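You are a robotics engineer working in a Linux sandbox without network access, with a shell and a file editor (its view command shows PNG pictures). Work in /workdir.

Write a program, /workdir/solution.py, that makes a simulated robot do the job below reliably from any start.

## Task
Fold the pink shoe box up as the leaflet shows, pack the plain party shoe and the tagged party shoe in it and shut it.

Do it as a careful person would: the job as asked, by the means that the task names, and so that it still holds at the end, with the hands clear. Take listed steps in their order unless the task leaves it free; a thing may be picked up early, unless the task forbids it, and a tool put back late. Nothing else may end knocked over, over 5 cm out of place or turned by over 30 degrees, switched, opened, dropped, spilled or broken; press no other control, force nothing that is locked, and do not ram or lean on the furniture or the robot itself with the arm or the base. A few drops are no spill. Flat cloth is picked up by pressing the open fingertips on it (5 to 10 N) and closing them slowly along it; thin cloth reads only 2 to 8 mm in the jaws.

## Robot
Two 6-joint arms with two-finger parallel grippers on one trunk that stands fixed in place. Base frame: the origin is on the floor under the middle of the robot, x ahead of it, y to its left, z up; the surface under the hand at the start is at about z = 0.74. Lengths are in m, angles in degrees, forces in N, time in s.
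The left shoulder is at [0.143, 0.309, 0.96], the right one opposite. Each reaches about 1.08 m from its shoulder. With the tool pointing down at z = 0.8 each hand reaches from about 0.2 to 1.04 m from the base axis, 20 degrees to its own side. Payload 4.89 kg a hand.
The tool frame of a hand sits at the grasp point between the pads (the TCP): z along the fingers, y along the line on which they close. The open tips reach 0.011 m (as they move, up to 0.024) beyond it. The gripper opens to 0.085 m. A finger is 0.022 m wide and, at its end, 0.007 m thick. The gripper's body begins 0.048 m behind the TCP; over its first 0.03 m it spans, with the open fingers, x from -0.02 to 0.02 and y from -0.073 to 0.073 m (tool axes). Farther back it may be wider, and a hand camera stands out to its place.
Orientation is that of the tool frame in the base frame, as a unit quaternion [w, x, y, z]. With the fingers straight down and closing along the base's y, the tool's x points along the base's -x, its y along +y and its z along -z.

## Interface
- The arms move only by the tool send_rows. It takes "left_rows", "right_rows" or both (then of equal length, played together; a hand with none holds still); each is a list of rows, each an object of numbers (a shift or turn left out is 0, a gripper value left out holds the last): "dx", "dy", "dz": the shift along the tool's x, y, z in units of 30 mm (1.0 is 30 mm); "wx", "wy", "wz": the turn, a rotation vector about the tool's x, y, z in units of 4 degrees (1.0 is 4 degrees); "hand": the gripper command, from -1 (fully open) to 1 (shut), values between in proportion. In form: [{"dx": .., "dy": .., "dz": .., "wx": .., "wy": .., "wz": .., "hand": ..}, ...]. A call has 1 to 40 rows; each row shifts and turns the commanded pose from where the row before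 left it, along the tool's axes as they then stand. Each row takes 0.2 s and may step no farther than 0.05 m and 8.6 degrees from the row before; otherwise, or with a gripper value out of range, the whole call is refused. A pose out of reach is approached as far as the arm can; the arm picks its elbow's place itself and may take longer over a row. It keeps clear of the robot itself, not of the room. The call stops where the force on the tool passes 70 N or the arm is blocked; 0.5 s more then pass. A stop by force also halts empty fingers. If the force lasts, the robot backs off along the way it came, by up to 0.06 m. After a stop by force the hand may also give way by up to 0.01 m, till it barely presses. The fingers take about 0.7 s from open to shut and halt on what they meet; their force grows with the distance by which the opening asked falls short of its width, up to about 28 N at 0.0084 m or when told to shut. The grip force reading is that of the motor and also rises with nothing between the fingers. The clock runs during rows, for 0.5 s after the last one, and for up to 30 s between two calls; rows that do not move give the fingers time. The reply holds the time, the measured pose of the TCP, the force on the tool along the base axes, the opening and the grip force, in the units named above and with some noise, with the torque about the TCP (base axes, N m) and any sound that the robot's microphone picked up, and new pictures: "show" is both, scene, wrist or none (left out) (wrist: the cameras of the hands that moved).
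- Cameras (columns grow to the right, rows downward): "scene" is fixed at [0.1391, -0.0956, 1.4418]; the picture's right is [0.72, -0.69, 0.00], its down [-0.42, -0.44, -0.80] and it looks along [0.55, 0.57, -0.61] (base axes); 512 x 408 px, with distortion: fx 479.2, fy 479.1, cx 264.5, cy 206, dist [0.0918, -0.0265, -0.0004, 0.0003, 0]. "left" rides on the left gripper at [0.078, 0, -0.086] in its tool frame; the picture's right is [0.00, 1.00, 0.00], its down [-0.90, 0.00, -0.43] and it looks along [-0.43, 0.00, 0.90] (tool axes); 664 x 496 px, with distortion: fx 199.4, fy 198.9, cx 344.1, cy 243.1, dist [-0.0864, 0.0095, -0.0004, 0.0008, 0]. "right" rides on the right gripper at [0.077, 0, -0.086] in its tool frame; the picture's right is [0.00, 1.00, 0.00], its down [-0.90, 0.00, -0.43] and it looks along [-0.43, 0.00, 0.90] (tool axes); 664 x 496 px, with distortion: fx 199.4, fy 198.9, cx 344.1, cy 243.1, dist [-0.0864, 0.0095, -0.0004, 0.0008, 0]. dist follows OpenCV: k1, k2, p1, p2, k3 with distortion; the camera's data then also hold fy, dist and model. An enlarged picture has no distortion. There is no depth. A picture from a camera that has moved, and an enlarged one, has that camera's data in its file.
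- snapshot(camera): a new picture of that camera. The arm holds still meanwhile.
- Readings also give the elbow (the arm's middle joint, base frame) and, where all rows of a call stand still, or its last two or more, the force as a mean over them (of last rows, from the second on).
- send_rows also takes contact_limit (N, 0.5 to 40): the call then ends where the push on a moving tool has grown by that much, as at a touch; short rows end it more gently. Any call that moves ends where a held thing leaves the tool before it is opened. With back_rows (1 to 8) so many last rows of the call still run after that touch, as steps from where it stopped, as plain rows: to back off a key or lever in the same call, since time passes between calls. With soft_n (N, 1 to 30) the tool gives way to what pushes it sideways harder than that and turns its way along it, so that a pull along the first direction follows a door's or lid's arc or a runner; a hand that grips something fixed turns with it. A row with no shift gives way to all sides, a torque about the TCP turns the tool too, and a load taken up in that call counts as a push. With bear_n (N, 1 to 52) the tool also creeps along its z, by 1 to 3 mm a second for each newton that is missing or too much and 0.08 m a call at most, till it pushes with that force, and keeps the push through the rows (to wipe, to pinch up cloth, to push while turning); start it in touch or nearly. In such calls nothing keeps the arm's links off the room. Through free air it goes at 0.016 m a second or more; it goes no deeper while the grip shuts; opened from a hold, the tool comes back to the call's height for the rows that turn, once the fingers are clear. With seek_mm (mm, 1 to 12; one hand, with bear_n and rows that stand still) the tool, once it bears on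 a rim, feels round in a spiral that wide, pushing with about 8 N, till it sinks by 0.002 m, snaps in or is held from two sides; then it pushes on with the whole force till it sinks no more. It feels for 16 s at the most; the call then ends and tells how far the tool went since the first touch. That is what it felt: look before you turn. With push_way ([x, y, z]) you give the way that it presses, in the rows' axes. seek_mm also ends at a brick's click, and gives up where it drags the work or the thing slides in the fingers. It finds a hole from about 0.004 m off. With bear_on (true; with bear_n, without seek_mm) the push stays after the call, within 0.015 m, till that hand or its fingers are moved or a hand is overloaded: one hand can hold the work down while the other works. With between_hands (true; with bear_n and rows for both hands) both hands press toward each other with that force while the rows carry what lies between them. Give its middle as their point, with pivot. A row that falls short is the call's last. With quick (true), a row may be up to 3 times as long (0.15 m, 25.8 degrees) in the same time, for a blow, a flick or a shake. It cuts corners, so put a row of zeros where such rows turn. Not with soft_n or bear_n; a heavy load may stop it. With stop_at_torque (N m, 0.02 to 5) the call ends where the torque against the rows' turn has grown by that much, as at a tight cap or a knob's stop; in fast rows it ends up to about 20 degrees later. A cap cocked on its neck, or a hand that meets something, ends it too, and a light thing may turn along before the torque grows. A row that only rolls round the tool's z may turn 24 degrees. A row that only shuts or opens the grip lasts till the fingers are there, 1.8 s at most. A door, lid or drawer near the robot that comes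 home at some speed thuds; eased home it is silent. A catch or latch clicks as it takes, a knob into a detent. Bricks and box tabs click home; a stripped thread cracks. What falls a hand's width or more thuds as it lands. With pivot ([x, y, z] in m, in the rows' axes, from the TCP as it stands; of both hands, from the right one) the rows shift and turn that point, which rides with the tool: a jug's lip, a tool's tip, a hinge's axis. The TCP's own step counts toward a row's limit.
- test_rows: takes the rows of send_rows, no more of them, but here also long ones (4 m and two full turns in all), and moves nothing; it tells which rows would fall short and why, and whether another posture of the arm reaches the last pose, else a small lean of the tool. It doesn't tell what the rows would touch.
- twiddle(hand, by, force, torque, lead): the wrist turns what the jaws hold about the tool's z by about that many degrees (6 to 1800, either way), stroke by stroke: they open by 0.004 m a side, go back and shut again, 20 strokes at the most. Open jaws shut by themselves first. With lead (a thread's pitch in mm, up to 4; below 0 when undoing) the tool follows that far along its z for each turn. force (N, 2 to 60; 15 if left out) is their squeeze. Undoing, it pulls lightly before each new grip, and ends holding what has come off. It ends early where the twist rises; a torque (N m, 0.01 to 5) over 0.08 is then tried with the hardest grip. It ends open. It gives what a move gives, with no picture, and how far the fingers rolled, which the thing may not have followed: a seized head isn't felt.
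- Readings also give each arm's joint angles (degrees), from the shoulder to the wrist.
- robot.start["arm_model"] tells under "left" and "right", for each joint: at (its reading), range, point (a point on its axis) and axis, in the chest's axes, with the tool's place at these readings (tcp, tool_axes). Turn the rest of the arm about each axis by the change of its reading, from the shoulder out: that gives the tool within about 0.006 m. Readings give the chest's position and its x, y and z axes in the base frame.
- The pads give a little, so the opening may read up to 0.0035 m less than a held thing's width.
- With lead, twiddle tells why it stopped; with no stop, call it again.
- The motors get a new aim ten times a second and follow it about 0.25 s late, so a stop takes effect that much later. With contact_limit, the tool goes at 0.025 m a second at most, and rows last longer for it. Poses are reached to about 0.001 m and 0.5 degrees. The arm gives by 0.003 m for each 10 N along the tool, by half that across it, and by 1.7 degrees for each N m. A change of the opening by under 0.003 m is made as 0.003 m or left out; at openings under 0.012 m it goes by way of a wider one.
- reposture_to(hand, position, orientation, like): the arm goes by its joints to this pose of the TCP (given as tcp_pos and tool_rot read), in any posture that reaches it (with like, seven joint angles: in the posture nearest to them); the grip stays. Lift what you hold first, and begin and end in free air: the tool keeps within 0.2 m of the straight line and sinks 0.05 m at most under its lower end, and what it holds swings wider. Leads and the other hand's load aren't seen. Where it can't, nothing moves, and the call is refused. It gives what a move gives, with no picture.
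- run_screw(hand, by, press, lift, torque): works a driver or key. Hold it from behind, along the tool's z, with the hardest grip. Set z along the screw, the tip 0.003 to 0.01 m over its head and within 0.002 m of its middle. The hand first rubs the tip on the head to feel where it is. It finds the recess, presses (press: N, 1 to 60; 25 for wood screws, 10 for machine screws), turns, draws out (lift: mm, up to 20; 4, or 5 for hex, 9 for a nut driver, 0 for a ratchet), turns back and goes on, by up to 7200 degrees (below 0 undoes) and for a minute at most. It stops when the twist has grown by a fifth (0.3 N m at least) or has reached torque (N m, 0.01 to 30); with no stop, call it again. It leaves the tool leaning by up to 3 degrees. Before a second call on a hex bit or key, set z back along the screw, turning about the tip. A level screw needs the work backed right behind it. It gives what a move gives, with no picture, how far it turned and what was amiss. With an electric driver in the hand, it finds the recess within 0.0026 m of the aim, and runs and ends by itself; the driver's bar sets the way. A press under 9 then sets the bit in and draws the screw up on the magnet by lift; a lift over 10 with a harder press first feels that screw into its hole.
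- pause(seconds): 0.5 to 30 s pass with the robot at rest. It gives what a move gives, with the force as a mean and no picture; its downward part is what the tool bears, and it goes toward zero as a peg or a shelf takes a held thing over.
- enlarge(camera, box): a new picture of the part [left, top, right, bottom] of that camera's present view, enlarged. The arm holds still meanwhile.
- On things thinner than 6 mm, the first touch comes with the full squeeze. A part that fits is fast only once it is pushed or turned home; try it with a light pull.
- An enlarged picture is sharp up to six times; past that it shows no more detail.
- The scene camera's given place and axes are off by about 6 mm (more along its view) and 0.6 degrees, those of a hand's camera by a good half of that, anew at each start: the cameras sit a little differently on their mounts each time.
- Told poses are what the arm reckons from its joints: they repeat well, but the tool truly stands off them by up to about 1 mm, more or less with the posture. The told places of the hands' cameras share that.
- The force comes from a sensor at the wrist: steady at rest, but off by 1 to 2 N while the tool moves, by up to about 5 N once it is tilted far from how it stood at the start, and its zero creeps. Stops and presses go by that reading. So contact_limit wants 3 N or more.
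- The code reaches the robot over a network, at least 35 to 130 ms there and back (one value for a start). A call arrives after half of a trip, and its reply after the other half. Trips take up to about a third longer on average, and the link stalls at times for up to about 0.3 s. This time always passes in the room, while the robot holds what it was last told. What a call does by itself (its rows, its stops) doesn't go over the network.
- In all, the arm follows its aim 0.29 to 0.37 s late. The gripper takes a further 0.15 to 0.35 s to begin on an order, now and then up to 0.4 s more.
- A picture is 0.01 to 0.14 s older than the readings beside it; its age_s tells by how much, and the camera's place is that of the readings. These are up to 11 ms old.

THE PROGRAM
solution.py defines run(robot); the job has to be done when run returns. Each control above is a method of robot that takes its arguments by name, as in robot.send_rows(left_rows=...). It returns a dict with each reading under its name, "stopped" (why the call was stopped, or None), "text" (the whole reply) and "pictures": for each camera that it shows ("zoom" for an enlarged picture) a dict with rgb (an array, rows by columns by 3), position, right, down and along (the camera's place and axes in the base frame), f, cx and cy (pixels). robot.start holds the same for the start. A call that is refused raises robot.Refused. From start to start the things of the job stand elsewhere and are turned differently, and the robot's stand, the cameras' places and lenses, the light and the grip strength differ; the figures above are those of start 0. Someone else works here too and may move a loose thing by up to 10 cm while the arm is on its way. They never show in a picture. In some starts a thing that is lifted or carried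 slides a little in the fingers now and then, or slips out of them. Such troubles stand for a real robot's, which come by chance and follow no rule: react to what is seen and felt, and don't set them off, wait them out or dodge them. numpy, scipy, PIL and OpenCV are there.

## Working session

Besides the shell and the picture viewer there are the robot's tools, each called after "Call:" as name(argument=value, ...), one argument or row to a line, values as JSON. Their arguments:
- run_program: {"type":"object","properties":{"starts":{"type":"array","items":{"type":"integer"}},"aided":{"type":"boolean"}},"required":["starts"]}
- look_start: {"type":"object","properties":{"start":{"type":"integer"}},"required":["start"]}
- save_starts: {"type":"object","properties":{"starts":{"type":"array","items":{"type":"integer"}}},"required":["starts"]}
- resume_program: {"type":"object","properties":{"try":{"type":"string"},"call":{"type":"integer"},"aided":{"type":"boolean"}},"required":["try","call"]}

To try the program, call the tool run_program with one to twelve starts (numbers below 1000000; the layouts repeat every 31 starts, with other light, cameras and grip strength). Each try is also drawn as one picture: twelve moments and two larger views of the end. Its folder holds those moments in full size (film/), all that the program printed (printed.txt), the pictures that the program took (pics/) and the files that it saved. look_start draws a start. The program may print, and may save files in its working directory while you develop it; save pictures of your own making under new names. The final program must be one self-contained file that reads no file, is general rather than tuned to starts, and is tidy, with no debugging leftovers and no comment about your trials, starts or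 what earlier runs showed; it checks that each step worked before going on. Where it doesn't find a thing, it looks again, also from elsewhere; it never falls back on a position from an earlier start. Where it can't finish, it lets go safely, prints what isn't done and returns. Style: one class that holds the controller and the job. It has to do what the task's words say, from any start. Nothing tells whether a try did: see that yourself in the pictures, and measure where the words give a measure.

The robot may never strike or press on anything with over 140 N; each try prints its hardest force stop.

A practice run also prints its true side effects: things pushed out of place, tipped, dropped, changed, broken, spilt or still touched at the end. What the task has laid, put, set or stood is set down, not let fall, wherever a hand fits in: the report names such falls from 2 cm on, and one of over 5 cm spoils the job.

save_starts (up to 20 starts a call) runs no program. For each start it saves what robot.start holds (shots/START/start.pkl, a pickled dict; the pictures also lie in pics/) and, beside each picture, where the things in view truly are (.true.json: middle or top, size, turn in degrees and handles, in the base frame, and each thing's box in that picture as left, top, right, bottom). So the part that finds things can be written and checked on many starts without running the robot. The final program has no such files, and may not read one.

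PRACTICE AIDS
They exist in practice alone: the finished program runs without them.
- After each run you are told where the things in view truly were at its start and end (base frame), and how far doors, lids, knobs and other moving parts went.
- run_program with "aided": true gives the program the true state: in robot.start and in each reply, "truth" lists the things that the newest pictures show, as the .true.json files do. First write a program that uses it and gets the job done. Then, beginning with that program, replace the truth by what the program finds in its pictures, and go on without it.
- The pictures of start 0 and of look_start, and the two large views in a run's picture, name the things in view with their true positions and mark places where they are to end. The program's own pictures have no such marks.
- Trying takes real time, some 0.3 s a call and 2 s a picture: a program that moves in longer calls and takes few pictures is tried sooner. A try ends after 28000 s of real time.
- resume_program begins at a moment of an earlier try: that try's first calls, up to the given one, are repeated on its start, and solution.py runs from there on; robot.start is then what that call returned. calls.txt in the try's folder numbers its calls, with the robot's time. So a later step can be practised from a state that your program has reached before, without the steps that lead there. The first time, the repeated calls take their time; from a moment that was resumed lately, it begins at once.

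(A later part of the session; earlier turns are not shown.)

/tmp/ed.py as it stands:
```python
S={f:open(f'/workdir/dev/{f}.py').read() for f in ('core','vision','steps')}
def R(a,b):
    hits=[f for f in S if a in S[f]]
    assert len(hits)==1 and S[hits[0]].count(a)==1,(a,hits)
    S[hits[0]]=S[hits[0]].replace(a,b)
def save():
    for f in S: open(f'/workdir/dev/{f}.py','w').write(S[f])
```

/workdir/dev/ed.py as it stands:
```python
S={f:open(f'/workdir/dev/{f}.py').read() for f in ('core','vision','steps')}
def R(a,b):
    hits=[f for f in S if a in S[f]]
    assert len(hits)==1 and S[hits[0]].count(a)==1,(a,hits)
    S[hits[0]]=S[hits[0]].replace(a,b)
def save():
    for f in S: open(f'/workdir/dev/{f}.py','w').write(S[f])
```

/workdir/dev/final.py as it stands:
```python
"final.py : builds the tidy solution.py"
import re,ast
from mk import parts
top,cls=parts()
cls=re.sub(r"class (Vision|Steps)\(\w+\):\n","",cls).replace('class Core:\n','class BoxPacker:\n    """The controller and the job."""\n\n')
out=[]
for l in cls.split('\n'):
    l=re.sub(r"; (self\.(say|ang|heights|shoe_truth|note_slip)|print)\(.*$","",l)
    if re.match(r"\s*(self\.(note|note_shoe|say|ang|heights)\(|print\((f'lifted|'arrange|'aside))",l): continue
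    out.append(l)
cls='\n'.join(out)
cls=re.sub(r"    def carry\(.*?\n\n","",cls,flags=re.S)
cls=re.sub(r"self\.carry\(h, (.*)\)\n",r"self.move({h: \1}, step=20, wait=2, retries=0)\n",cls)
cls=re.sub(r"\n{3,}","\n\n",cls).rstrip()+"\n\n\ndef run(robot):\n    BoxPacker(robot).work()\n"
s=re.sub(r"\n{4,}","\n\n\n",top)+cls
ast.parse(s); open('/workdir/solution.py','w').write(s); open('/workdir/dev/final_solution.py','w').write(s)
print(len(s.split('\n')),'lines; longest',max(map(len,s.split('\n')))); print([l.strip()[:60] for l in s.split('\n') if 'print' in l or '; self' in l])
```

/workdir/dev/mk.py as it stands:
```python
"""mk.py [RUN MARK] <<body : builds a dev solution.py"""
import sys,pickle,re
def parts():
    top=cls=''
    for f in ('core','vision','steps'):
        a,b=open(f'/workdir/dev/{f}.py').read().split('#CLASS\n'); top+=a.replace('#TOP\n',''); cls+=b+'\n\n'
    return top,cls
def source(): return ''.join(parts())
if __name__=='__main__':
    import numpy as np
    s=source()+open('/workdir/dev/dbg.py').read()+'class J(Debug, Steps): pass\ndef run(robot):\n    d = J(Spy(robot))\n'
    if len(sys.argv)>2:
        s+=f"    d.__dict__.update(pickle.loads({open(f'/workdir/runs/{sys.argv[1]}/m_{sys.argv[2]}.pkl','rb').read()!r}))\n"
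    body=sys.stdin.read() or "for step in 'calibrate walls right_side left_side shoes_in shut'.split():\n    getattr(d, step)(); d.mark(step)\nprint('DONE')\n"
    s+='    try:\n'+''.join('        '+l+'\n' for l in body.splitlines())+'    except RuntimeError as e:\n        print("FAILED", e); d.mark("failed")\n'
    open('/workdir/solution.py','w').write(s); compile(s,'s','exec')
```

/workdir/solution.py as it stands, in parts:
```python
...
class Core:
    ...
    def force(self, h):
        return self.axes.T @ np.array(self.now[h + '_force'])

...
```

```bash
cd /workdir; ls runs/119_start124 | grep -v pkl; grep -v 'send_rows$\|snapshot$\|pause$' runs/119_start124/calls.txt | head; for s in 124 100; do echo "-- $s"; grep -v ' look \| shoe \|arrange\|slip\|   S' runs/119_start$s/log.txt | cut -c1-130 | grep 'bent\|ear\|pressed\|shut\|lid\|STOP' ; done | head -40; grep -v ' look \|arrange' runs/119_start61/log.txt | sed -n '/aside/,/=== walls/p' | cut -c1-150 | head -24
```

```text
calls.txt
film
film.png
log.txt
pics
printed.txt
solution.py
18 37.1 s test_rows
19 37.2 s test_rows
20 37.3 s test_rows
21 37.4 s test_rows
-- 124
[41] front bent |l [-25 75 28] F[-4 -1 13] w0.0 err[-1 0 4] |r [ 55 -84 4] F[ 5 -1 38] w0.0 err[3 1 0]
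[86] back bent |l [-10 205 7] F[-2 -7 35] w0.0 |r [ 20 -30 25] F[ 3 -2 14] w0.0 err[ 1 -0 8]
[114] ear |l [-3 40 5] F[-6 -7 39] w0.0 |r [ 42 -66 24] F[ 0 -1 0] w0.0
[120] ear |l [-4 40 5] F[-5 -6 38] w0.0 |r [-40 -65 25] F[ 2 -0 -0] w0.0
[142] pressed 2 |r [ 35 -103 13] F[-2 -9 40] w9.2 ## heard: click, click
[170] ear |l [41 67 24] F[-1 2 1] w0.0 |r [ -3 -40 5] F[-4 -8 39] w0.0
[176] ear |l [-40 66 23] F[0 1 3] w0.0 |r [ -3 -40 5] F[-3 -5 39] w0.0
[199] pressed 2 |l [ 36 106 13] F[-0 3 42] w9.6 ## heard: click, click
[232] down |l [-3 6 23] F[0 1 2] w43.6 STOP in row 10 (left hand): the force on the tool changed by as much as was asked; the comm
[265] down |r [-29 -2 37] F[ 2 -1 -0] w40.0 STOP in row 8 (right hand): the force on the tool changed by as much as was asked; the
[304] lid |l [-7 97 88] F[1 4 5] w2.8 |r [ -8 -97 87] F[ 1 -4 1] w2.8
[321] shut |l [-60 20 50] F[-1 1 5] w54.4
=== shut [327] t=753
-- 100
[42] front bent |l [-24 31 25] F[-10 0 7] w0.0 err[-1 1 4] |r [ 52 -39 3] F[ 3 -5 39] w0.0
[87] back bent |l [-10 205 7] F[-6 -6 33] w0.0 |r [ 21 -30 23] F[ 3 -2 14] w0.0 err[ 2 -0 5]
[115] ear |l [-3 41 5] F[-8 -3 38] w0.0 |r [ 42 -66 24] F[-1 -0 0] w0.0
[121] ear |l [-3 41 5] F[-7 -2 39] w0.0 |r [-40 -66 24] F[ 0 -0 -0] w0.0
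[142] pressed 0 |r [ 36 -104 17] F[ 1 -7 39] w9.5
[144] pressed 2 |r [ 37 -103 16] F[ 2 -10 49] w9.5 ## heard: click, click
[172] ear |l [41 67 23] F[-1 1 1] w0.0 |r [ -3 -40 5] F[-6 -5 40] w0.0
[178] ear |l [-40 66 24] F[0 1 0] w0.0 |r [ -3 -40 5] F[-4 -4 40] w0.0
[201] pressed 2 |l [ 37 105 14] F[-3 -0 37] w9.5 ## heard: click, click
[317] lid |l [-7 97 88] F[2 0 6] w2.7 |r [ -8 -97 87] F[-0 -0 2] w2.7
[334] shut |l [-61 21 48] F[ 0 -0 4] w54.4
=== shut [340] t=793
aside [534.5  90.7 740.   16.8   0. ] [685.8  68.3 740.    1.3   0. ] 0.0
stance 20 0
[97] shoe 2.06 [ 228. -218.1 0. 40. 0. ] ERRtagge[1.9 1.2 0. ] 2 t0
[100] fetched |r [ 222 -224 18] F[-0 0 -0] w42.8
[101] slip -3 1.68 TRUE[-2.   2.1 20. ] t0
[104] down |r [ 368 -189 31] F[-1 -0 1] w40.0 STOP in row 2 (right hand): the force on the tool changed by as much as was asked; the commanded pose no
[108] shoe 2.00 [ 356.5 -191.5 0. 22.4 0. ] ERRtagge[ 1.9 -1. 0. ] 2 t0
aside [666.8  69.  740.    0.8   0. ] [715.8  69.  740.    1.3   0. ] 0.0
stance 20 0
[113] shoe 1.97 [ 354.8 -190.7 0. 22.4 0. ] ERRtagge[0.8 1. 0. ] 2 t0
[116] fetched |r [ 348 -195 18] F[-1 -0 -1] w42.3
[117] slip -4 1.51 TRUE[-0.8  1.  20. ] t0
[120] down |r [ 396 -178 18] F[ 0 -0 -0] w42.3 STOP in row 3 (right hand): the force on the tool changed by as much as was asked; the commanded pose n
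[124] shoe 1.88 [ 402.9 -171.1 0. 24.8 0. ] ERRtagge[1.8 1.5 0. ] 3 t0
[145] NEAR right 70 (122.0, -614.0, 226.0)
[146] NEAR right 64 (74.0, -592.0, 220.0)
[148] ear |l [-4 41 5] F[-7 -5 38] w0.0 |r [ 42 -67 24] F[-1 0 -1] w0.0
[154] ear |l [-6 41 5] F[-5 -5 41] w0.0 |r [-41 -66 24] F[ 2 -0 -0] w0.0
lifted 15.8 [-0.4 -2.4  0.4] centre 0.0 low -0.5
[178] pressed 2 |r [ 33 -101 11] F[-2 -2 2] w9.9 STOP in row 5 (right hand): the held thing left the tool; the commanded pose is now the measured one
=== right_side [183] t=406
[185] shoe 1.06 [ -65. 372.6 0. -151.2 0. ]
[185] shoe 0.72 [ 73.4 -252.8 0. -60. 0. ]
[206] ear |l [43 67 23] F[1 0 0] w0.0 |r [ -3 -40 5] F[-4 -5 38] w0.0
```

```bash
cd /workdir/dev; cat > /tmp/e.py <<'EOF'
from ed import *
R('''            if 'left the tool' not in (self.now['stopped'] or ''):
                break
''','''            if not self.now['stopped']:
                break
''')
R('''        """Push straight down with a force."""''','''        """Push straight down with a force, and again if the push is cut short."""''')
save()
EOF
PYTHONPATH=.:$PYTHONPATH python3 /tmp/e.py; python3 final.py; python3 -m pyflakes ../solution.py 2>&1 | head; awk 'length>120{print FILENAME": "FNR": "length}' ../solution.py; grep -n 'print\|say(\|\.ang(\|note' ../solution.py; grep -h 'STOP' ../runs/1[01]*/log.txt | grep -v 'changed by\|left the tool' | cut -c1-260 | head
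```

```text
1398 lines; longest 120
["print('The box is folded, packed and shut.')", 'print(f\'Stopped: {error}. Not done: {", ".join(name for _, n']
python3.13: No module named pyflakes
1389:            print('The box is folded, packed and shut.')
1391:            print(f'Stopped: {error}. Not done: {", ".join(name for _, name in stages)}.')
[33] HALTED |l [-15 -18 7] F[-2 -0 4] w0.0 |r [191 -42 182] F[ 4 -1 -3] w0.0 STOP in row 12 (left hand): the force on the tool passed its limit at 70 N (the readings are from after the stop); the commanded pose is now the measured one
```

Call:
run_program(
  starts=[403,404,405,406,407,408,409,410,411,412,413,414],
)

```text
start 403: the program ran to its end; ended at 727 s after 327 calls; force stops 0; side effects: none; picture: runs/120_start403/film.png
truly, at the start (base frame, m): pink shoe box middle [0.549, 0.478, 0.741], turned -88.0 degrees; plain party shoe middle [0.742, 0.73, 0.76], turned 25.0 degrees; pink shoe box inside top [0.553, 0.478, 0.743], turned -88.0 degrees; tagged party shoe middle [0.647, 0.184, 0.76], turned 17.0 degrees; pink shoe box front wall middle [0.448, 0.474, 0.741], turned to 0.0 degrees (shut 90.0, open 0.0); pink shoe box left front ear middle [0.444, 0.61, 0.741], turned to -0.0 degrees (shut 90.0, open 0.0); pink shoe box right inner wall middle [0.557, 0.269, 0.741], turned to 0.0 degrees (shut 90.0, open 0.0); pink shoe box left outer wall middle [0.543, 0.618, 0.741], turned to 0.0 degrees (shut 90.0, open 0.0); pink shoe box right wall top middle [0.555, 0.303, 0.741], turned to 0.0 degrees (shut 90.0, open 0.0); pink shoe box right front ear middle [0.455, 0.338, 0.741], turned to -0.0 degrees (shut 90.0, open 0.0); pink shoe box left wall top middle [0.542, 0.652, 0.741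], turned to 0.0 degrees (shut 90.0, open 0.0); pink shoe box left inner wall middle [0.541, 0.687, 0.741], turned to 0.0 degrees (shut 90.0, open 0.0); leather sole middle [0.775, -0.055, 0.782], turned 180.0 degrees; pink shoe box right outer wall middle [0.554, 0.338, 0.741], turned to 0.0 degrees (shut 90.0, open 0.0); sole rest middle [0.775, -0.03, 0.77], turned -180.0 degrees; steel shank middle [0.815, 0.023, 0.779], turned 180.0 degrees
truly, at the end (base frame, m): pink shoe box right wall top middle [0.629, 0.144, 0.805], turned to 85.9 degrees (shut 90.0, open 0.0); pink shoe box left wall top middle [0.709, 0.338, 0.805], turned to 85.7 degrees (shut 90.0, open 0.0); pink shoe box right lid wing middle [0.631, 0.151, 0.779], turned to 88.6 degrees (shut 90.0, open 0.0); pink shoe box left lid wing middle [0.706, 0.332, 0.779], turned to 87.9 degrees (shut 90.0, open 0.0); pink shoe box right outer wall middle [0.628, 0.141, 0.773], turned to 89.6 degrees (shut 90.0, open 0.0); pink shoe box right inner wall middle [0.631, 0.147, 0.774], turned to 93.8 degrees (shut 90.0, open 0.0); pink shoe box left outer wall middle [0.711, 0.342, 0.773], turned to 89.6 degrees (shut 90.0, open 0.0); pink shoe box left inner wall middle [0.708, 0.335, 0.774], turned to 94.7 degrees (shut 90.0, open 0.0); pink shoe box lid middle [0.67, 0.241, 0.803], turned to 90.2 degrees (shut 90.0, open 0.0); pink shoe box tuck flap middle [0.608, 0.266, 0.773], turned to 89.4 degrees (shut 90.0, open 0.0); pink shoe box front wall middle [0.605, 0.268, 0.773], turned to 89.1 degrees (shut 90.0, open 0.0); pink shoe box back wall middle [0.733, 0.215, 0.773], turned to 91.2 degrees (shut 90.0, open 0.0); leather sole middle [0.775, -0.055, 0.782], turned 180.0 degrees; steel shank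 middle [0.815, 0.023, 0.779], turned 180.0 degrees; sole rest middle [0.775, -0.03, 0.77], turned -180.0 degrees; leaflet middle [0.987, 0.513, 0.873], turned -87.0 degrees
truly, parts that move: pink shoe box front wall turns from 90 (shut) to 0 (open) degrees: 0 at the start, 0 to 148.7 on the way, 89.1 at the end; pink shoe box left front ear turns from 90 (shut) to 0 (open) degrees: -0 at the start, -35.6 to 156.5 on the way, 89.6 at the end; pink shoe box right inner wall turns from 90 (shut) to 0 (open) degrees: 0 at the start, 0 to 123.6 on the way, 93.8 at the end; pink shoe box left outer wall turns from 90 (shut) to 0 (open) degrees: 0 at the start, -0.1 to 90.6 on the way, 89.6 at the end; pink shoe box right wall top turns from 90 (shut) to 0 (open) degrees: 0 at the start, 0 to 90 on the way, 85.9 at the end; pink shoe box right front ear turns from 90 (shut) to 0 (open) degrees: -0 at the start, -35.6 to 156 on the way, 89.6 at the end; pink shoe box left wall top turns from 90 (shut) to 0 (open) degrees: 0 at the start, -0.7 to 90.2 on the way, 85.7 at the end; pink shoe box left inner wall turns from 90 (shut) to 0 (open) degrees: 0 at the start, 0 to 132.8 on the way, 94.7 at the end
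The box is folded, packed and shut.

start 404: the program ran to its end; ended at 745 s after 347 calls; force stops 0; side effects: none; picture: runs/120_start404/film.png
truly, at the start (base frame, m): pink shoe box middle [0.676, -0.088, 0.741], turned -108.0 degrees; plain party shoe middle [1.01, -0.059, 0.76], turned -57.0 degrees; pink shoe box inside top [0.68, -0.089, 0.743], turned -108.0 degrees; tagged party shoe middle [0.654, -0.375, 0.76], turned -24.0 degrees; pink shoe box left front ear middle [0.625, 0.073, 0.741], turned to -0.0 degrees (shut 90.0, open 0.0); pink shoe box left outer wall middle [0.72, 0.045, 0.741], turned to 0.0 degrees (shut 90.0, open 0.0); pink shoe box left wall top middle [0.731, 0.078, 0.741], turned to 0.0 degrees (shut 90.0, open 0.0); pink shoe box left inner wall middle [0.742, 0.111, 0.741], turned to 0.0 degrees (shut 90.0, open 0.0); pink shoe box front wall middle [0.581, -0.056, 0.741], turned to 0.0 degrees (shut 90.0, open 0.0); pink shoe box right inner wall middle [0.61, -0.286, 0.741], turned to 0.0 degrees (shut 90.0, open 0.0); pink shoe box right wall top middle [0.621, -0.254, 0.741], turned to 0.0 degrees (shut 90.0, open 0.0); steel shank middle [0.557, -0.595, 0.779], turned 135.0 degrees; pink shoe box left back ear middle [0.813, 0.01, 0.741], turned to 0.0 degrees (shut 90.0, open 0.0); pink shoe box right outer wall middle [0.632, -0.22, 0.741], turned to 0.0 degrees (shut 90.0, open 0.0); pink shoe box right back ear middle [0.727, -0.248, 0.741], turned to 0.0 degrees (shut 90.0, open 0.0); leather sole middle [0.474, -0.622, 0.782], turned 135.0 degrees
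truly, at the end (base frame, m): pink shoe box right wall top middle [0.627, -0.164, 0.805], turned to 87.3 degrees (shut 90.0, open 0.0); pink shoe box left wall top middle [0.707, 0.03, 0.805], turned to 86.9 degrees (shut 90.0, open 0.0); pink shoe box right lid wing middle [0.629, -0.157, 0.779], turned to 87.9 degrees (shut 90.0, open 0.0); pink shoe box left lid wing middle [0.703, 0.024, 0.779], turned to 87.9 degrees (shut 90.0, open 0.0); pink shoe box right outer wall middle [0.625, -0.167, 0.773], turned to 89.6 degrees (shut 90.0, open 0.0); pink shoe box right inner wall middle [0.628, -0.161, 0.774], turned to 93.1 degrees (shut 90.0, open 0.0); pink shoe box left outer wall middle [0.708, 0.033, 0.773], turned to 89.6 degrees (shut 90.0, open 0.0); pink shoe box left inner wall middle [0.706, 0.027, 0.774], turned to 93.5 degrees (shut 90.0, open 0.0); pink shoe box lid middle [0.667, -0.067, 0.802], turned to 90.6 degrees (shut 90.0, open 0.0); pink shoe box front wall middle [0.603, -0.041, 0.773], turned to 89.2 degrees (shut 90.0, open 0.0); pink shoe box tuck flap middle [0.605, -0.042, 0.772], turned to 89.0 degrees (shut 90.0, open 0.0); pink shoe box back wall middle [0.73, -0.093, 0.773], turned to 91.2 degrees (shut 90.0, open 0.0)
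truly, parts that move: pink shoe box left front ear turns from 90 (shut) to 0 (open) degrees: -0 at the start, -45.7 to 158.7 on the way, 89.6 at the end; pink shoe box left outer wall turns from 90 (shut) to 0 (open) degrees: 0 at the start, 0 to 90.6 on the way, 89.6 at the end; pink shoe box left wall top turns from 90 (shut) to 0 (open) degrees: 0 at the start, -0.7 to 91.6 on the way, 86.9 at the end; pink shoe box left inner wall turns from 90 (shut) to 0 (open) degrees: 0 at the start, 0 to 132.9 on the way, 93.5 at the end; pink shoe box front wall turns from 90 (shut) to 0 (open) degrees: 0 at the start, 0 to 151.2 on the way, 89.2 at the end; pink shoe box right inner wall turns from 90 (shut) to 0 (open) degrees: 0 at the start, 0 to 129.4 on the way, 93.1 at the end; pink shoe box right wall top turns from 90 (shut) to 0 (open) degrees: 0 at the start, 0 to 91.9 on the way, 87.3 at the end; pink shoe box left back ear turns from 90 (shut) to 0 (open) degrees: 0 at the start, -65.3 to 158 on the way, 89.6 at the end
The box is folded, packed and shut.

start 405: the program ran to its end; ended at 740 s after 329 calls; force stops 0; side effects: none; picture: runs/120_start405/film.png
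truly, at the start (base frame, m): pink shoe box middle [0.627, -0.085, 0.741], turned -129.0 degrees; plain party shoe middle [0.966, -0.06, 0.76], turned -65.0 degrees; pink shoe box inside top [0.63, -0.087, 0.743], turned -129.0 degrees; tagged party shoe middle [0.564, -0.384, 0.76], turned -53.0 degrees; pink shoe box left front ear middle [0.637, 0.083, 0.741], turned to -0.0 degrees (shut 90.0, open 0.0); pink shoe box front wall middle [0.55, -0.021, 0.741], turned to 0.0 degrees (shut 90.0, open 0.0); steel shank middle [0.486, -0.595, 0.779], turned 135.0 degrees; pink shoe box left outer wall middle [0.716, 0.023, 0.741], turned to 0.0 degrees (shut 90.0, open 0.0); pink shoe box left wall top middle [0.739, 0.05, 0.741], turned to 0.0 degrees (shut 90.0, open 0.0); pink shoe box left inner wall middle [0.76, 0.077, 0.741], turned to 0.0 degrees (shut 90.0, open 0.0); leather sole middle [0.403, -0.623, 0.782], turned 135.0 degrees; pink shoe box right back ear middle [0.618, -0.253, 0.741], turned to 0.0 degrees (shut 90.0, open 0.0); pink shoe box right inner wall middle [0.494, -0.246, 0.741], turned to 0.0 degrees (shut 90.0, open 0.0); pink shoe box right front ear middle [0.464, -0.127, 0.741], turned to -0.0 degrees (shut 90.0, open 0.0); pink shoe box right lid wing middle [0.706, -0.306, 0.741], turned to 0.0 degrees (shut 90.0, open 0.0); sole rest middle [0.421, -0.605, 0.77], turned 135.0 degrees
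truly, at the end (base frame, m): pink shoe box right wall top middle [0.569, -0.147, 0.805], turned to 83.1 degrees (shut 90.0, open 0.0); pink shoe box left wall top middle [0.652, 0.046, 0.805], turned to 83.0 degrees (shut 90.0, open 0.0); pink shoe box right lid wing middle [0.572, -0.14, 0.779], turned to 88.8 degrees (shut 90.0, open 0.0); pink shoe box left lid wing middle [0.648, 0.04, 0.779], turned to 87.9 degrees (shut 90.0, open 0.0); pink shoe box right outer wall middle [0.568, -0.15, 0.773], turned to 89.6 degrees (shut 90.0, open 0.0); pink shoe box right inner wall middle [0.571, -0.144, 0.774], turned to 96.4 degrees (shut 90.0, open 0.0); pink shoe box left outer wall middle [0.653, 0.049, 0.773], turned to 89.7 degrees (shut 90.0, open 0.0); pink shoe box left inner wall middle [0.651, 0.043, 0.774], turned to 97.4 degrees (shut 90.0, open 0.0); pink shoe box lid middle [0.611, -0.051, 0.802], turned to 90.6 degrees (shut 90.0, open 0.0); pink shoe box front wall middle [0.547, -0.023, 0.773], turned to 89.2 degrees (shut 90.0, open 0.0); pink shoe box tuck flap middle [0.55, -0.025, 0.772], turned to 89.1 degrees (shut 90.0, open 0.0); pink shoe box back wall middle [0.674, -0.078, 0.773], turned to 91.1 degrees (shut 90.0, open 0.0)
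truly, parts that move: pink shoe box left front ear turns from 90 (shut) to 0 (open) degrees: -0 at the start, -52.4 to 158.5 on the way, 89.6 at the end; pink shoe box front wall turns from 90 (shut) to 0 (open) degrees: 0 at the start, 0 to 153.1 on the way, 89.2 at the end; pink shoe box left outer wall turns from 90 (shut) to 0 (open) degrees: 0 at the start, -0.1 to 90.6 on the way, 89.7 at the end; pink shoe box left wall top turns from 90 (shut) to 0 (open) degrees: 0 at the start, -0.7 to 87.3 on the way, 83 at the end; pink shoe box left inner wall turns from 90 (shut) to 0 (open) degrees: 0 at the start, 0 to 131.6 on the way, 97.4 at the end; pink shoe box right back ear turns from 90 (shut) to 0 (open) degrees: 0 at the start, -56.9 to 153.6 on the way, 89.6 at the end; pink shoe box right inner wall turns from 90 (shut) to 0 (open) degrees: 0 at the start, 0 to 123.6 on the way, 96.4 at the end; pink shoe box right front ear turns from 90 (shut) to 0 (open) degrees: -0 at the start, -52.4 to 157.2 on the way, 89.6 at the end
The box is folded, packed and shut.

start 406: the program ran to its end; ended at 774 s after 331 calls; force stops 0; side effects: none; picture: runs/120_start406/film.png
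truly, at the start (base frame, m): pink shoe box middle [0.614, 0.001, 0.741], turned -161.0 degrees; plain party shoe middle [0.885, 0.152, 0.76], turned -36.0 degrees; pink shoe box inside top [0.616, -0.003, 0.743], turned -161.0 degrees; tagged party shoe middle [0.628, -0.35, 0.76], turned -16.0 degrees; pink shoe box left front ear middle [0.711, 0.139, 0.741], turned to -0.0 degrees (shut 90.0, open 0.0); pink shoe box right lid wing middle [0.565, -0.229, 0.741], turned to 0.0 degrees (shut 90.0, open 0.0); pink shoe box tuck flap middle [0.709, -0.278, 0.741], turned to -0.0 degrees (shut 90.0, open 0.0); pink shoe box lid middle [0.679, -0.188, 0.741], turned to -0.0 degrees (shut 90.0, open 0.0); pink shoe box front wall middle [0.582, 0.096, 0.741], turned to 0.0 degrees (shut 90.0, open 0.0); pink shoe box right back ear middle [0.518, -0.137, 0.741], turned to 0.0 degrees (shut 90.0, open 0.0); pink shoe box left outer wall middle [0.747, 0.046, 0.741], turned to 0.0 degrees (shut 90.0, open 0.0); pink shoe box left wall top middle [0.78, 0.057, 0.741], turned to 0.0 degrees (shut 90.0, open 0.0); pink shoe box back wall middle [0.647, -0.094, 0.741], turned to -0.0 degrees (shut 90.0, open 0.0); pink shoe box left inner wall middle [0.813, 0.068, 0.741], turned to 0.0 degrees (shut 90.0, open 0.0); steel shank middle [0.486, -0.524, 0.779], turned 135.0 degrees; pink shoe box left lid wing middle [0.794, -0.151, 0.741], turned to 0.0 degrees (shut 90.0, open 0.0)
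truly, at the end (base frame, m): pink shoe box right wall top middle [0.578, -0.128, 0.805], turned to 88.9 degrees (shut 90.0, open 0.0); pink shoe box left wall top middle [0.664, 0.064, 0.805], turned to 85.8 degrees (shut 90.0, open 0.0); pink shoe box right lid wing middle [0.58, -0.12, 0.78], turned to 88.6 degrees (shut 90.0, open 0.0); pink shoe box left lid wing middle [0.66, 0.058, 0.78], turned to 87.9 degrees (shut 90.0, open 0.0); pink shoe box right outer wall middle [0.577, -0.131, 0.773], turned to 89.6 degrees (shut 90.0, open 0.0); pink shoe box right inner wall middle [0.58, -0.124, 0.774], turned to 90.9 degrees (shut 90.0, open 0.0); pink shoe box left outer wall middle [0.666, 0.067, 0.773], turned to 89.6 degrees (shut 90.0, open 0.0); pink shoe box left inner wall middle [0.663, 0.061, 0.774], turned to 94.6 degrees (shut 90.0, open 0.0); pink shoe box lid middle [0.622, -0.032, 0.803], turned to 89.7 degrees (shut 90.0, open 0.0); pink shoe box tuck flap middle [0.561, -0.004, 0.774], turned to 89.9 degrees (shut 90.0, open 0.0); pink shoe box front wall middle [0.558, -0.003, 0.773], turned to 89.2 degrees (shut 90.0, open 0.0); pink shoe box back wall middle [0.684, -0.06, 0.773], turned to 91.2 degrees (shut 90.0, open 0.0); steel shank middle [0.486, -0.524, 0.779], turned 135.0 degrees
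truly, parts that move: pink shoe box left front ear turns from 90 (shut) to 0 (open) degrees: -0 at the start, -54.9 to 161.8 on the way, 89.6 at the end; pink shoe box right lid wing turns from 90 (shut) to 0 (open) degrees: 0 at the start, -0.2 to 95 on the way, 88.6 at the end; pink shoe box tuck flap turns from 90 (shut) to 0 (open) degrees: -0 at the start, -1.4 to 117.9 on the way, 89.9 at the end; pink shoe box lid turns from 90 (shut) to 0 (open) degrees: -0 at the start, -4.4 to 89.7 on the way, 89.7 at the end; pink shoe box front wall turns from 90 (shut) to 0 (open) degrees: 0 at the start, 0 to 153.8 on the way, 89.2 at the end; pink shoe box right back ear turns from 90 (shut) to 0 (open) degrees: 0 at the start, -61.7 to 155.4 on the way, 89.6 at the end; pink shoe box left outer wall turns from 90 (shut) to 0 (open) degrees: 0 at the start, 0 to 90.5 on the way, 89.6 at the end; pink shoe box left wall top turns from 90 (shut) to 0 (open) degrees: 0 at the start, -0.8 to 90.3 on the way, 85.8 at the end
The box is folded, packed and shut.

start 407: the program ran to its end; ended at 761 s after 326 calls; force stops 0; side effects: none; picture: runs/120_start407/film.png
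truly, at the start (base frame, m): pink shoe box middle [0.564, -0.064, 0.741], turned -122.0 degrees; plain party shoe middle [0.923, -0.012, 0.76], turned -38.0 degrees; pink shoe box inside top [0.567, -0.066, 0.743], turned -122.0 degrees; tagged party shoe middle [0.44, -0.314, 0.76], turned -24.0 degrees; leaflet middle [0.898, -0.354, 0.873], turned -135.0 degrees; pink shoe box right lid wing middle [0.672, -0.272, 0.741], turned to 0.0 degrees (shut 90.0, open 0.0); pink shoe box left front ear middle [0.55, 0.104, 0.741], turned to -0.0 degrees (shut 90.0, open 0.0); pink shoe box left wall top middle [0.655, 0.086, 0.741], turned to 0.0 degrees (shut 90.0, open 0.0); pink shoe box left inner wall middle [0.673, 0.115, 0.741], turned to 0.0 degrees (shut 90.0, open 0.0); pink shoe box left outer wall middle [0.637, 0.056, 0.741], turned to 0.0 degrees (shut 90.0, open 0.0); pink shoe box right back ear middle [0.577, -0.231, 0.741], turned to 0.0 degrees (shut 90.0, open 0.0); pink shoe box tuck flap middle [0.815, -0.218, 0.741], turned to -0.0 degrees (shut 90.0, open 0.0); pink shoe box front wall middle [0.478, -0.011, 0.741], turned to 0.0 degrees (shut 90.0, open 0.0); steel shank middle [0.451, -0.56, 0.779], turned 135.0 degrees; pink shoe box lid middle [0.734, -0.168, 0.741], turned to -0.0 degrees (shut 90.0, open 0.0); pink shoe box right inner wall middle [0.454, -0.242, 0.741], turned to 0.0 degrees (shut 90.0, open 0.0)
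truly, at the end (base frame, m): pink shoe box right wall top middle [0.573, -0.13, 0.805], turned to 84.1 degrees (shut 90.0, open 0.0); pink shoe box left wall top middle [0.656, 0.063, 0.805], turned to 85.1 degrees (shut 90.0, open 0.0); pink shoe box right lid wing middle [0.575, -0.123, 0.78], turned to 88.9 degrees (shut 90.0, open 0.0); pink shoe box left lid wing middle [0.652, 0.057, 0.78], turned to 87.9 degrees (shut 90.0, open 0.0); pink shoe box right outer wall middle [0.571, -0.133, 0.773], turned to 89.6 degrees (shut 90.0, open 0.0); pink shoe box right inner wall middle [0.574, -0.127, 0.774], turned to 95.2 degrees (shut 90.0, open 0.0); pink shoe box left outer wall middle [0.657, 0.066, 0.773], turned to 89.6 degrees (shut 90.0, open 0.0); pink shoe box left inner wall middle [0.655, 0.06, 0.774], turned to 95.3 degrees (shut 90.0, open 0.0); pink shoe box lid middle [0.614, -0.034, 0.803], turned to 90.0 degrees (shut 90.0, open 0.0); pink shoe box tuck flap middle [0.553, -0.008, 0.774], turned to 89.7 degrees (shut 90.0, open 0.0); pink shoe box front wall middle [0.55, -0.006, 0.773], turned to 89.2 degrees (shut 90.0, open 0.0); pink shoe box back wall middle [0.677, -0.061, 0.773], turned to 91.1 degrees (shut 90.0, open 0.0); leaflet middle [0.898, -0.354, 0.873], turned -135.0 degrees
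truly, parts that move: pink shoe box right lid wing turns from 90 (shut) to 0 (open) degrees: 0 at the start, -0.8 to 94.6 on the way, 88.9 at the end; pink shoe box left front ear turns from 90 (shut) to 0 (open) degrees: -0 at the start, -49.2 to 161.4 on the way, 89.6 at the end; pink shoe box left wall top turns from 90 (shut) to 0 (open) degrees: 0 at the start, -0.7 to 89.5 on the way, 85.1 at the end; pink shoe box left inner wall turns from 90 (shut) to 0 (open) degrees: 0 at the start, 0 to 131.3 on the way, 95.3 at the end; pink shoe box left outer wall turns from 90 (shut) to 0 (open) degrees: 0 at the start, -0.1 to 90.5 on the way, 89.6 at the end; pink shoe box right back ear turns from 90 (shut) to 0 (open) degrees: 0 at the start, -60.2 to 151 on the way, 89.6 at the end; pink shoe box tuck flap turns from 90 (shut) to 0 (open) degrees: -0 at the start, -1.4 to 120.1 on the way, 89.7 at the end; pink shoe box front wall turns from 90 (shut) to 0 (open) degrees: 0 at the start, 0 to 152.2 on the way, 89.2 at the end
The box is folded, packed and shut.

start 408: the program ran to its end; ended at 717 s after 314 calls; force stops 0; side effects: none; picture: runs/120_start408/film.png
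truly, at the start (base frame, m): pink shoe box middle [0.692, 0.069, 0.741], turned -155.0 degrees; plain party shoe middle [1.02, 0.09, 0.76], turned -50.0 degrees; pink shoe box inside top [0.694, 0.066, 0.743], turned -155.0 degrees; tagged party shoe middle [0.638, -0.264, 0.76], turned -38.0 degrees; steel shank middle [0.557, -0.453, 0.779], turned 135.0 degrees; pink shoe box right lid wing middle [0.667, -0.164, 0.741], turned to 0.0 degrees (shut 90.0, open 0.0); leather sole middle [0.474, -0.481, 0.782], turned 135.0 degrees; sole rest middle [0.491, -0.463, 0.77], turned 135.0 degrees; pink shoe box right front ear middle [0.527, 0.102, 0.741], turned to -0.0 degrees (shut 90.0, open 0.0); pink shoe box right back ear middle [0.61, -0.078, 0.741], turned to 0.0 degrees (shut 90.0, open 0.0); pink shoe box front wall middle [0.65, 0.16, 0.741], turned to 0.0 degrees (shut 90.0, open 0.0); pink shoe box right outer wall middle [0.565, 0.01, 0.741], turned to 0.0 degrees (shut 90.0, open 0.0); pink shoe box right inner wall middle [0.502, -0.019, 0.741], turned to 0.0 degrees (shut 90.0, open 0.0); pink shoe box tuck flap middle [0.816, -0.198, 0.741], turned to -0.0 degrees (shut 90.0, open 0.0); pink shoe box right wall top middle [0.533, -0.004, 0.741], turned to 0.0 degrees (shut 90.0, open 0.0); pink shoe box lid middle [0.776, -0.112, 0.741], turned to -0.0 degrees (shut 90.0, open 0.0)
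truly, at the end (base frame, m): pink shoe box right wall top middle [0.571, -0.129, 0.805], turned to 86.4 degrees (shut 90.0, open 0.0); pink shoe box left wall top middle [0.662, 0.061, 0.805], turned to 87.1 degrees (shut 90.0, open 0.0); pink shoe box right lid wing middle [0.574, -0.122, 0.779], turned to 88.5 degrees (shut 90.0, open 0.0); pink shoe box left lid wing middle [0.658, 0.055, 0.779], turned to 88.0 degrees (shut 90.0, open 0.0); pink shoe box right outer wall middle [0.57, -0.132, 0.773], turned to 89.6 degrees (shut 90.0, open 0.0); pink shoe box right inner wall middle [0.573, -0.126, 0.774], turned to 93.3 degrees (shut 90.0, open 0.0); pink shoe box left outer wall middle [0.664, 0.064, 0.773], turned to 89.6 degrees (shut 90.0, open 0.0); pink shoe box left inner wall middle [0.661, 0.058, 0.774], turned to 93.3 degrees (shut 90.0, open 0.0); pink shoe box lid middle [0.617, -0.034, 0.803], turned to 90.1 degrees (shut 90.0, open 0.0); pink shoe box tuck flap middle [0.557, -0.005, 0.773], turned to 89.6 degrees (shut 90.0, open 0.0); pink shoe box front wall middle [0.554, -0.004, 0.773], turned to 89.2 degrees (shut 90.0, open 0.0); pink shoe box back wall middle [0.678, -0.064, 0.773], turned to 91.1 degrees (shut 90.0, open 0.0); steel shank middle [0.557, -0.453, 0.779], turned 135.0 degrees; leather sole middle [0.474, -0.481, 0.782], turned 135.0 degrees; sole rest middle [0.491, -0.463, 0.77], turned 135.0 degrees
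truly, parts that move: pink shoe box right lid wing turns from 90 (shut) to 0 (open) degrees: 0 at the start, 0 to 93.7 on the way, 88.5 at the end; pink shoe box right front ear turns from 90 (shut) to 0 (open) degrees: -0 at the start, -53.8 to 157.6 on the way, 89.6 at the end; pink shoe box right back ear turns from 90 (shut) to 0 (open) degrees: 0 at the start, -61.5 to 154.4 on the way, 89.6 at the end; pink shoe box front wall turns from 90 (shut) to 0 (open) degrees: 0 at the start, 0 to 153.5 on the way, 89.2 at the end; pink shoe box right outer wall turns from 90 (shut) to 0 (open) degrees: 0 at the start, 0 to 90.7 on the way, 89.6 at the end; pink shoe box right inner wall turns from 90 (shut) to 0 (open) degrees: 0 at the start, 0 to 124.9 on the way, 93.3 at the end; pink shoe box tuck flap turns from 90 (shut) to 0 (open) degrees: -0 at the start, -1.3 to 118.7 on the way, 89.6 at the end; pink shoe box right wall top turns from 90 (shut) to 0 (open) degrees: 0 at the start, 0 to 90.9 on the way, 86.4 at the end
The box is folded, packed and shut.

start 409: the program ran to its end; ended at 712 s after 316 calls; force stops 0; side effects: none; picture: runs/120_start409/film.png
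truly, at the start (base frame, m): pink shoe box middle [0.691, 0.047, 0.741], turned -148.0 degrees; plain party shoe middle [0.957, 0.215, 0.76], turned -67.0 degrees; pink shoe box inside top [0.694, 0.044, 0.743], turned -148.0 degrees; tagged party shoe middle [0.635, -0.254, 0.76], turned -26.0 degrees; pink shoe box front wall middle [0.639, 0.132, 0.741], turned to 0.0 degrees (shut 90.0, open 0.0); pink shoe box left front ear middle [0.755, 0.203, 0.741], turned to -0.0 degrees (shut 90.0, open 0.0); pink shoe box right front ear middle [0.523, 0.06, 0.741], turned to -0.0 degrees (shut 90.0, open 0.0); pink shoe box right lid wing middle [0.695, -0.188, 0.741], turned to 0.0 degrees (shut 90.0, open 0.0); pink shoe box left outer wall middle [0.81, 0.121, 0.741], turned to 0.0 degrees (shut 90.0, open 0.0); pink shoe box right outer wall middle [0.572, -0.027, 0.741], turned to 0.0 degrees (shut 90.0, open 0.0); pink shoe box left wall top middle [0.84, 0.139, 0.741], turned to 0.0 degrees (shut 90.0, open 0.0); pink shoe box right wall top middle [0.543, -0.045, 0.741], turned to 0.0 degrees (shut 90.0, open 0.0); steel shank middle [0.557, -0.454, 0.779], turned 135.0 degrees; pink shoe box right back ear middle [0.628, -0.109, 0.741], turned to 0.0 degrees (shut 90.0, open 0.0); pink shoe box left inner wall middle [0.869, 0.157, 0.741], turned to 0.0 degrees (shut 90.0, open 0.0); pink shoe box right inner wall middle [0.514, -0.063, 0.741], turned to 0.0 degrees (shut 90.0, open 0.0)
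truly, at the end (base frame, m): pink shoe box right wall top middle [0.58, -0.124, 0.805], turned to 86.2 degrees (shut 90.0, open 0.0); pink shoe box left wall top middle [0.665, 0.068, 0.805], turned to 87.2 degrees (shut 90.0, open 0.0); pink shoe box right lid wing middle [0.582, -0.117, 0.779], turned to 88.4 degrees (shut 90.0, open 0.0); pink shoe box right outer wall middle [0.579, -0.128, 0.773], turned to 89.6 degrees (shut 90.0, open 0.0); pink shoe box left lid wing middle [0.661, 0.061, 0.779], turned to 87.9 degrees (shut 90.0, open 0.0); pink shoe box right inner wall middle [0.581, -0.121, 0.774], turned to 93.7 degrees (shut 90.0, open 0.0); pink shoe box left outer wall middle [0.666, 0.071, 0.773], turned to 89.6 degrees (shut 90.0, open 0.0); pink shoe box left inner wall middle [0.664, 0.065, 0.774], turned to 93.2 degrees (shut 90.0, open 0.0); pink shoe box lid middle [0.623, -0.028, 0.802], turned to 90.8 degrees (shut 90.0, open 0.0); pink shoe box front wall middle [0.559, 0.0, 0.773], turned to 89.2 degrees (shut 90.0, open 0.0); pink shoe box tuck flap middle [0.562, -0.001, 0.772], turned to 88.8 degrees (shut 90.0, open 0.0); pink shoe box back wall middle [0.685, -0.056, 0.773], turned to 91.2 degrees (shut 90.0, open 0.0); steel shank middle [0.557, -0.454, 0.779], turned 135.0 degrees; leather sole middle [0.473, -0.481, 0.782], turned 135.0 degrees; sole rest middle [0.491, -0.463, 0.77], turned 135.0 degrees
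truly, parts that move: pink shoe box front wall turns from 90 (shut) to 0 (open) degrees: 0 at the start, 0 to 151.6 on the way, 89.2 at the end; pink shoe box left front ear turns from 90 (shut) to 0 (open) degrees: -0 at the start, -47 to 158 on the way, 89.6 at the end; pink shoe box right front ear turns from 90 (shut) to 0 (open) degrees: -0 at the start, -47 to 155.1 on the way, 89.6 at the end; pink shoe box right lid wing turns from 90 (shut) to 0 (open) degrees: 0 at the start, -0.5 to 94.9 on the way, 88.4 at the end; pink shoe box left outer wall turns from 90 (shut) to 0 (open) degrees: 0 at the start, 0 to 90.5 on the way, 89.6 at the end; pink shoe box right outer wall turns from 90 (shut) to 0 (open) degrees: 0 at the start, 0 to 90.5 on the way, 89.6 at the end; pink shoe box left wall top turns from 90 (shut) to 0 (open) degrees: 0 at the start, -0.7 to 92.5 on the way, 87.2 at the end; pink shoe box right wall top turns from 90 (shut) to 0 (open) degrees: 0 at the start, 0 to 90.5 on the way, 86.2 at the end
The box is folded, packed and shut.

start 410: the program ran to its end; ended at 821 s after 372 calls; force stops 0; side effects: none; picture: runs/120_start410/film.png
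truly, at the start (base frame, m): pink shoe box middle [0.69, -0.004, 0.741], turned -144.0 degrees; plain party shoe middle [0.996, 0.019, 0.76], turned -55.0 degrees; pink shoe box inside top [0.692, -0.007, 0.743], turned -144.0 degrees; tagged party shoe middle [0.686, -0.337, 0.76], turned -78.0 degrees; pink shoe box left front ear middle [0.741, 0.157, 0.741], turned to -0.0 degrees (shut 90.0, open 0.0); pink shoe box front wall middle [0.631, 0.077, 0.741], turned to 0.0 degrees (shut 90.0, open 0.0); pink shoe box left outer wall middle [0.803, 0.079, 0.741], turned to 0.0 degrees (shut 90.0, open 0.0); pink shoe box left wall top middle [0.831, 0.1, 0.741], turned to 0.0 degrees (shut 90.0, open 0.0); steel shank middle [0.557, -0.524, 0.779], turned 135.0 degrees; pink shoe box left inner wall middle [0.859, 0.12, 0.741], turned to 0.0 degrees (shut 90.0, open 0.0); pink shoe box right lid wing middle [0.712, -0.237, 0.741], turned to 0.0 degrees (shut 90.0, open 0.0); pink shoe box right front ear middle [0.522, -0.004, 0.741], turned to -0.0 degrees (shut 90.0, open 0.0); leather sole middle [0.473, -0.552, 0.782], turned 135.0 degrees; pink shoe box left back ear middle [0.858, -0.003, 0.741], turned to 0.0 degrees (shut 90.0, open 0.0); sole rest middle [0.491, -0.534, 0.77], turned 135.0 degrees; pink shoe box right back ear middle [0.639, -0.164, 0.741], turned to 0.0 degrees (shut 90.0, open 0.0)
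truly, at the end (base frame, m): pink shoe box right wall top middle [0.584, -0.131, 0.805], turned to 86.9 degrees (shut 90.0, open 0.0); pink shoe box left wall top middle [0.666, 0.063, 0.805], turned to 87.1 degrees (shut 90.0, open 0.0); pink shoe box right lid wing middle [0.587, -0.124, 0.779], turned to 88.1 degrees (shut 90.0, open 0.0); pink shoe box left lid wing middle [0.662, 0.056, 0.779], turned to 87.9 degrees (shut 90.0, open 0.0); pink shoe box right outer wall middle [0.583, -0.134, 0.773], turned to 89.6 degrees (shut 90.0, open 0.0); pink shoe box right inner wall middle [0.586, -0.128, 0.774], turned to 93.3 degrees (shut 90.0, open 0.0); pink shoe box left outer wall middle [0.667, 0.066, 0.773], turned to 89.6 degrees (shut 90.0, open 0.0); pink shoe box left inner wall middle [0.665, 0.06, 0.774], turned to 93.3 degrees (shut 90.0, open 0.0); pink shoe box lid middle [0.625, -0.034, 0.802], turned to 90.8 degrees (shut 90.0, open 0.0); pink shoe box front wall middle [0.561, -0.007, 0.773], turned to 89.2 degrees (shut 90.0, open 0.0); pink shoe box tuck flap middle [0.564, -0.008, 0.772], turned to 88.8 degrees (shut 90.0, open 0.0); pink shoe box back wall middle [0.688, -0.061, 0.773], turned to 91.2 degrees (shut 90.0, open 0.0); steel shank middle [0.557, -0.524, 0.779], turned 135.0 degrees; leather sole middle [0.473, -0.552, 0.782], turned 135.0 degrees
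truly, parts that move: pink shoe box left front ear turns from 90 (shut) to 0 (open) degrees: -0 at the start, -54 to 158.9 on the way, 89.6 at the end; pink shoe box front wall turns from 90 (shut) to 0 (open) degrees: 0 at the start, 0 to 153.5 on the way, 89.2 at the end; pink shoe box left outer wall turns from 90 (shut) to 0 (open) degrees: 0 at the start, 0 to 90.6 on the way, 89.6 at the end; pink shoe box left wall top turns from 90 (shut) to 0 (open) degrees: 0 at the start, -0.7 to 91.7 on the way, 87.1 at the end; pink shoe box left inner wall turns from 90 (shut) to 0 (open) degrees: 0 at the start, 0 to 132 on the way, 93.3 at the end; pink shoe box right lid wing turns from 90 (shut) to 0 (open) degrees: 0 at the start, -0.5 to 93.7 on the way, 88.1 at the end; pink shoe box right front ear turns from 90 (shut) to 0 (open) degrees: -0 at the start, -54 to 158.2 on the way, 89.6 at the end; pink shoe box left back ear turns from 90 (shut) to 0 (open) degrees: 0 at the start, -60.5 to 158.2 on the way, 89.6 at the end
The box is folded, packed and shut.

start 411: the program ran to its end; ended at 759 s after 320 calls; force stops 0; side effects: none; picture: runs/120_start411/film.png
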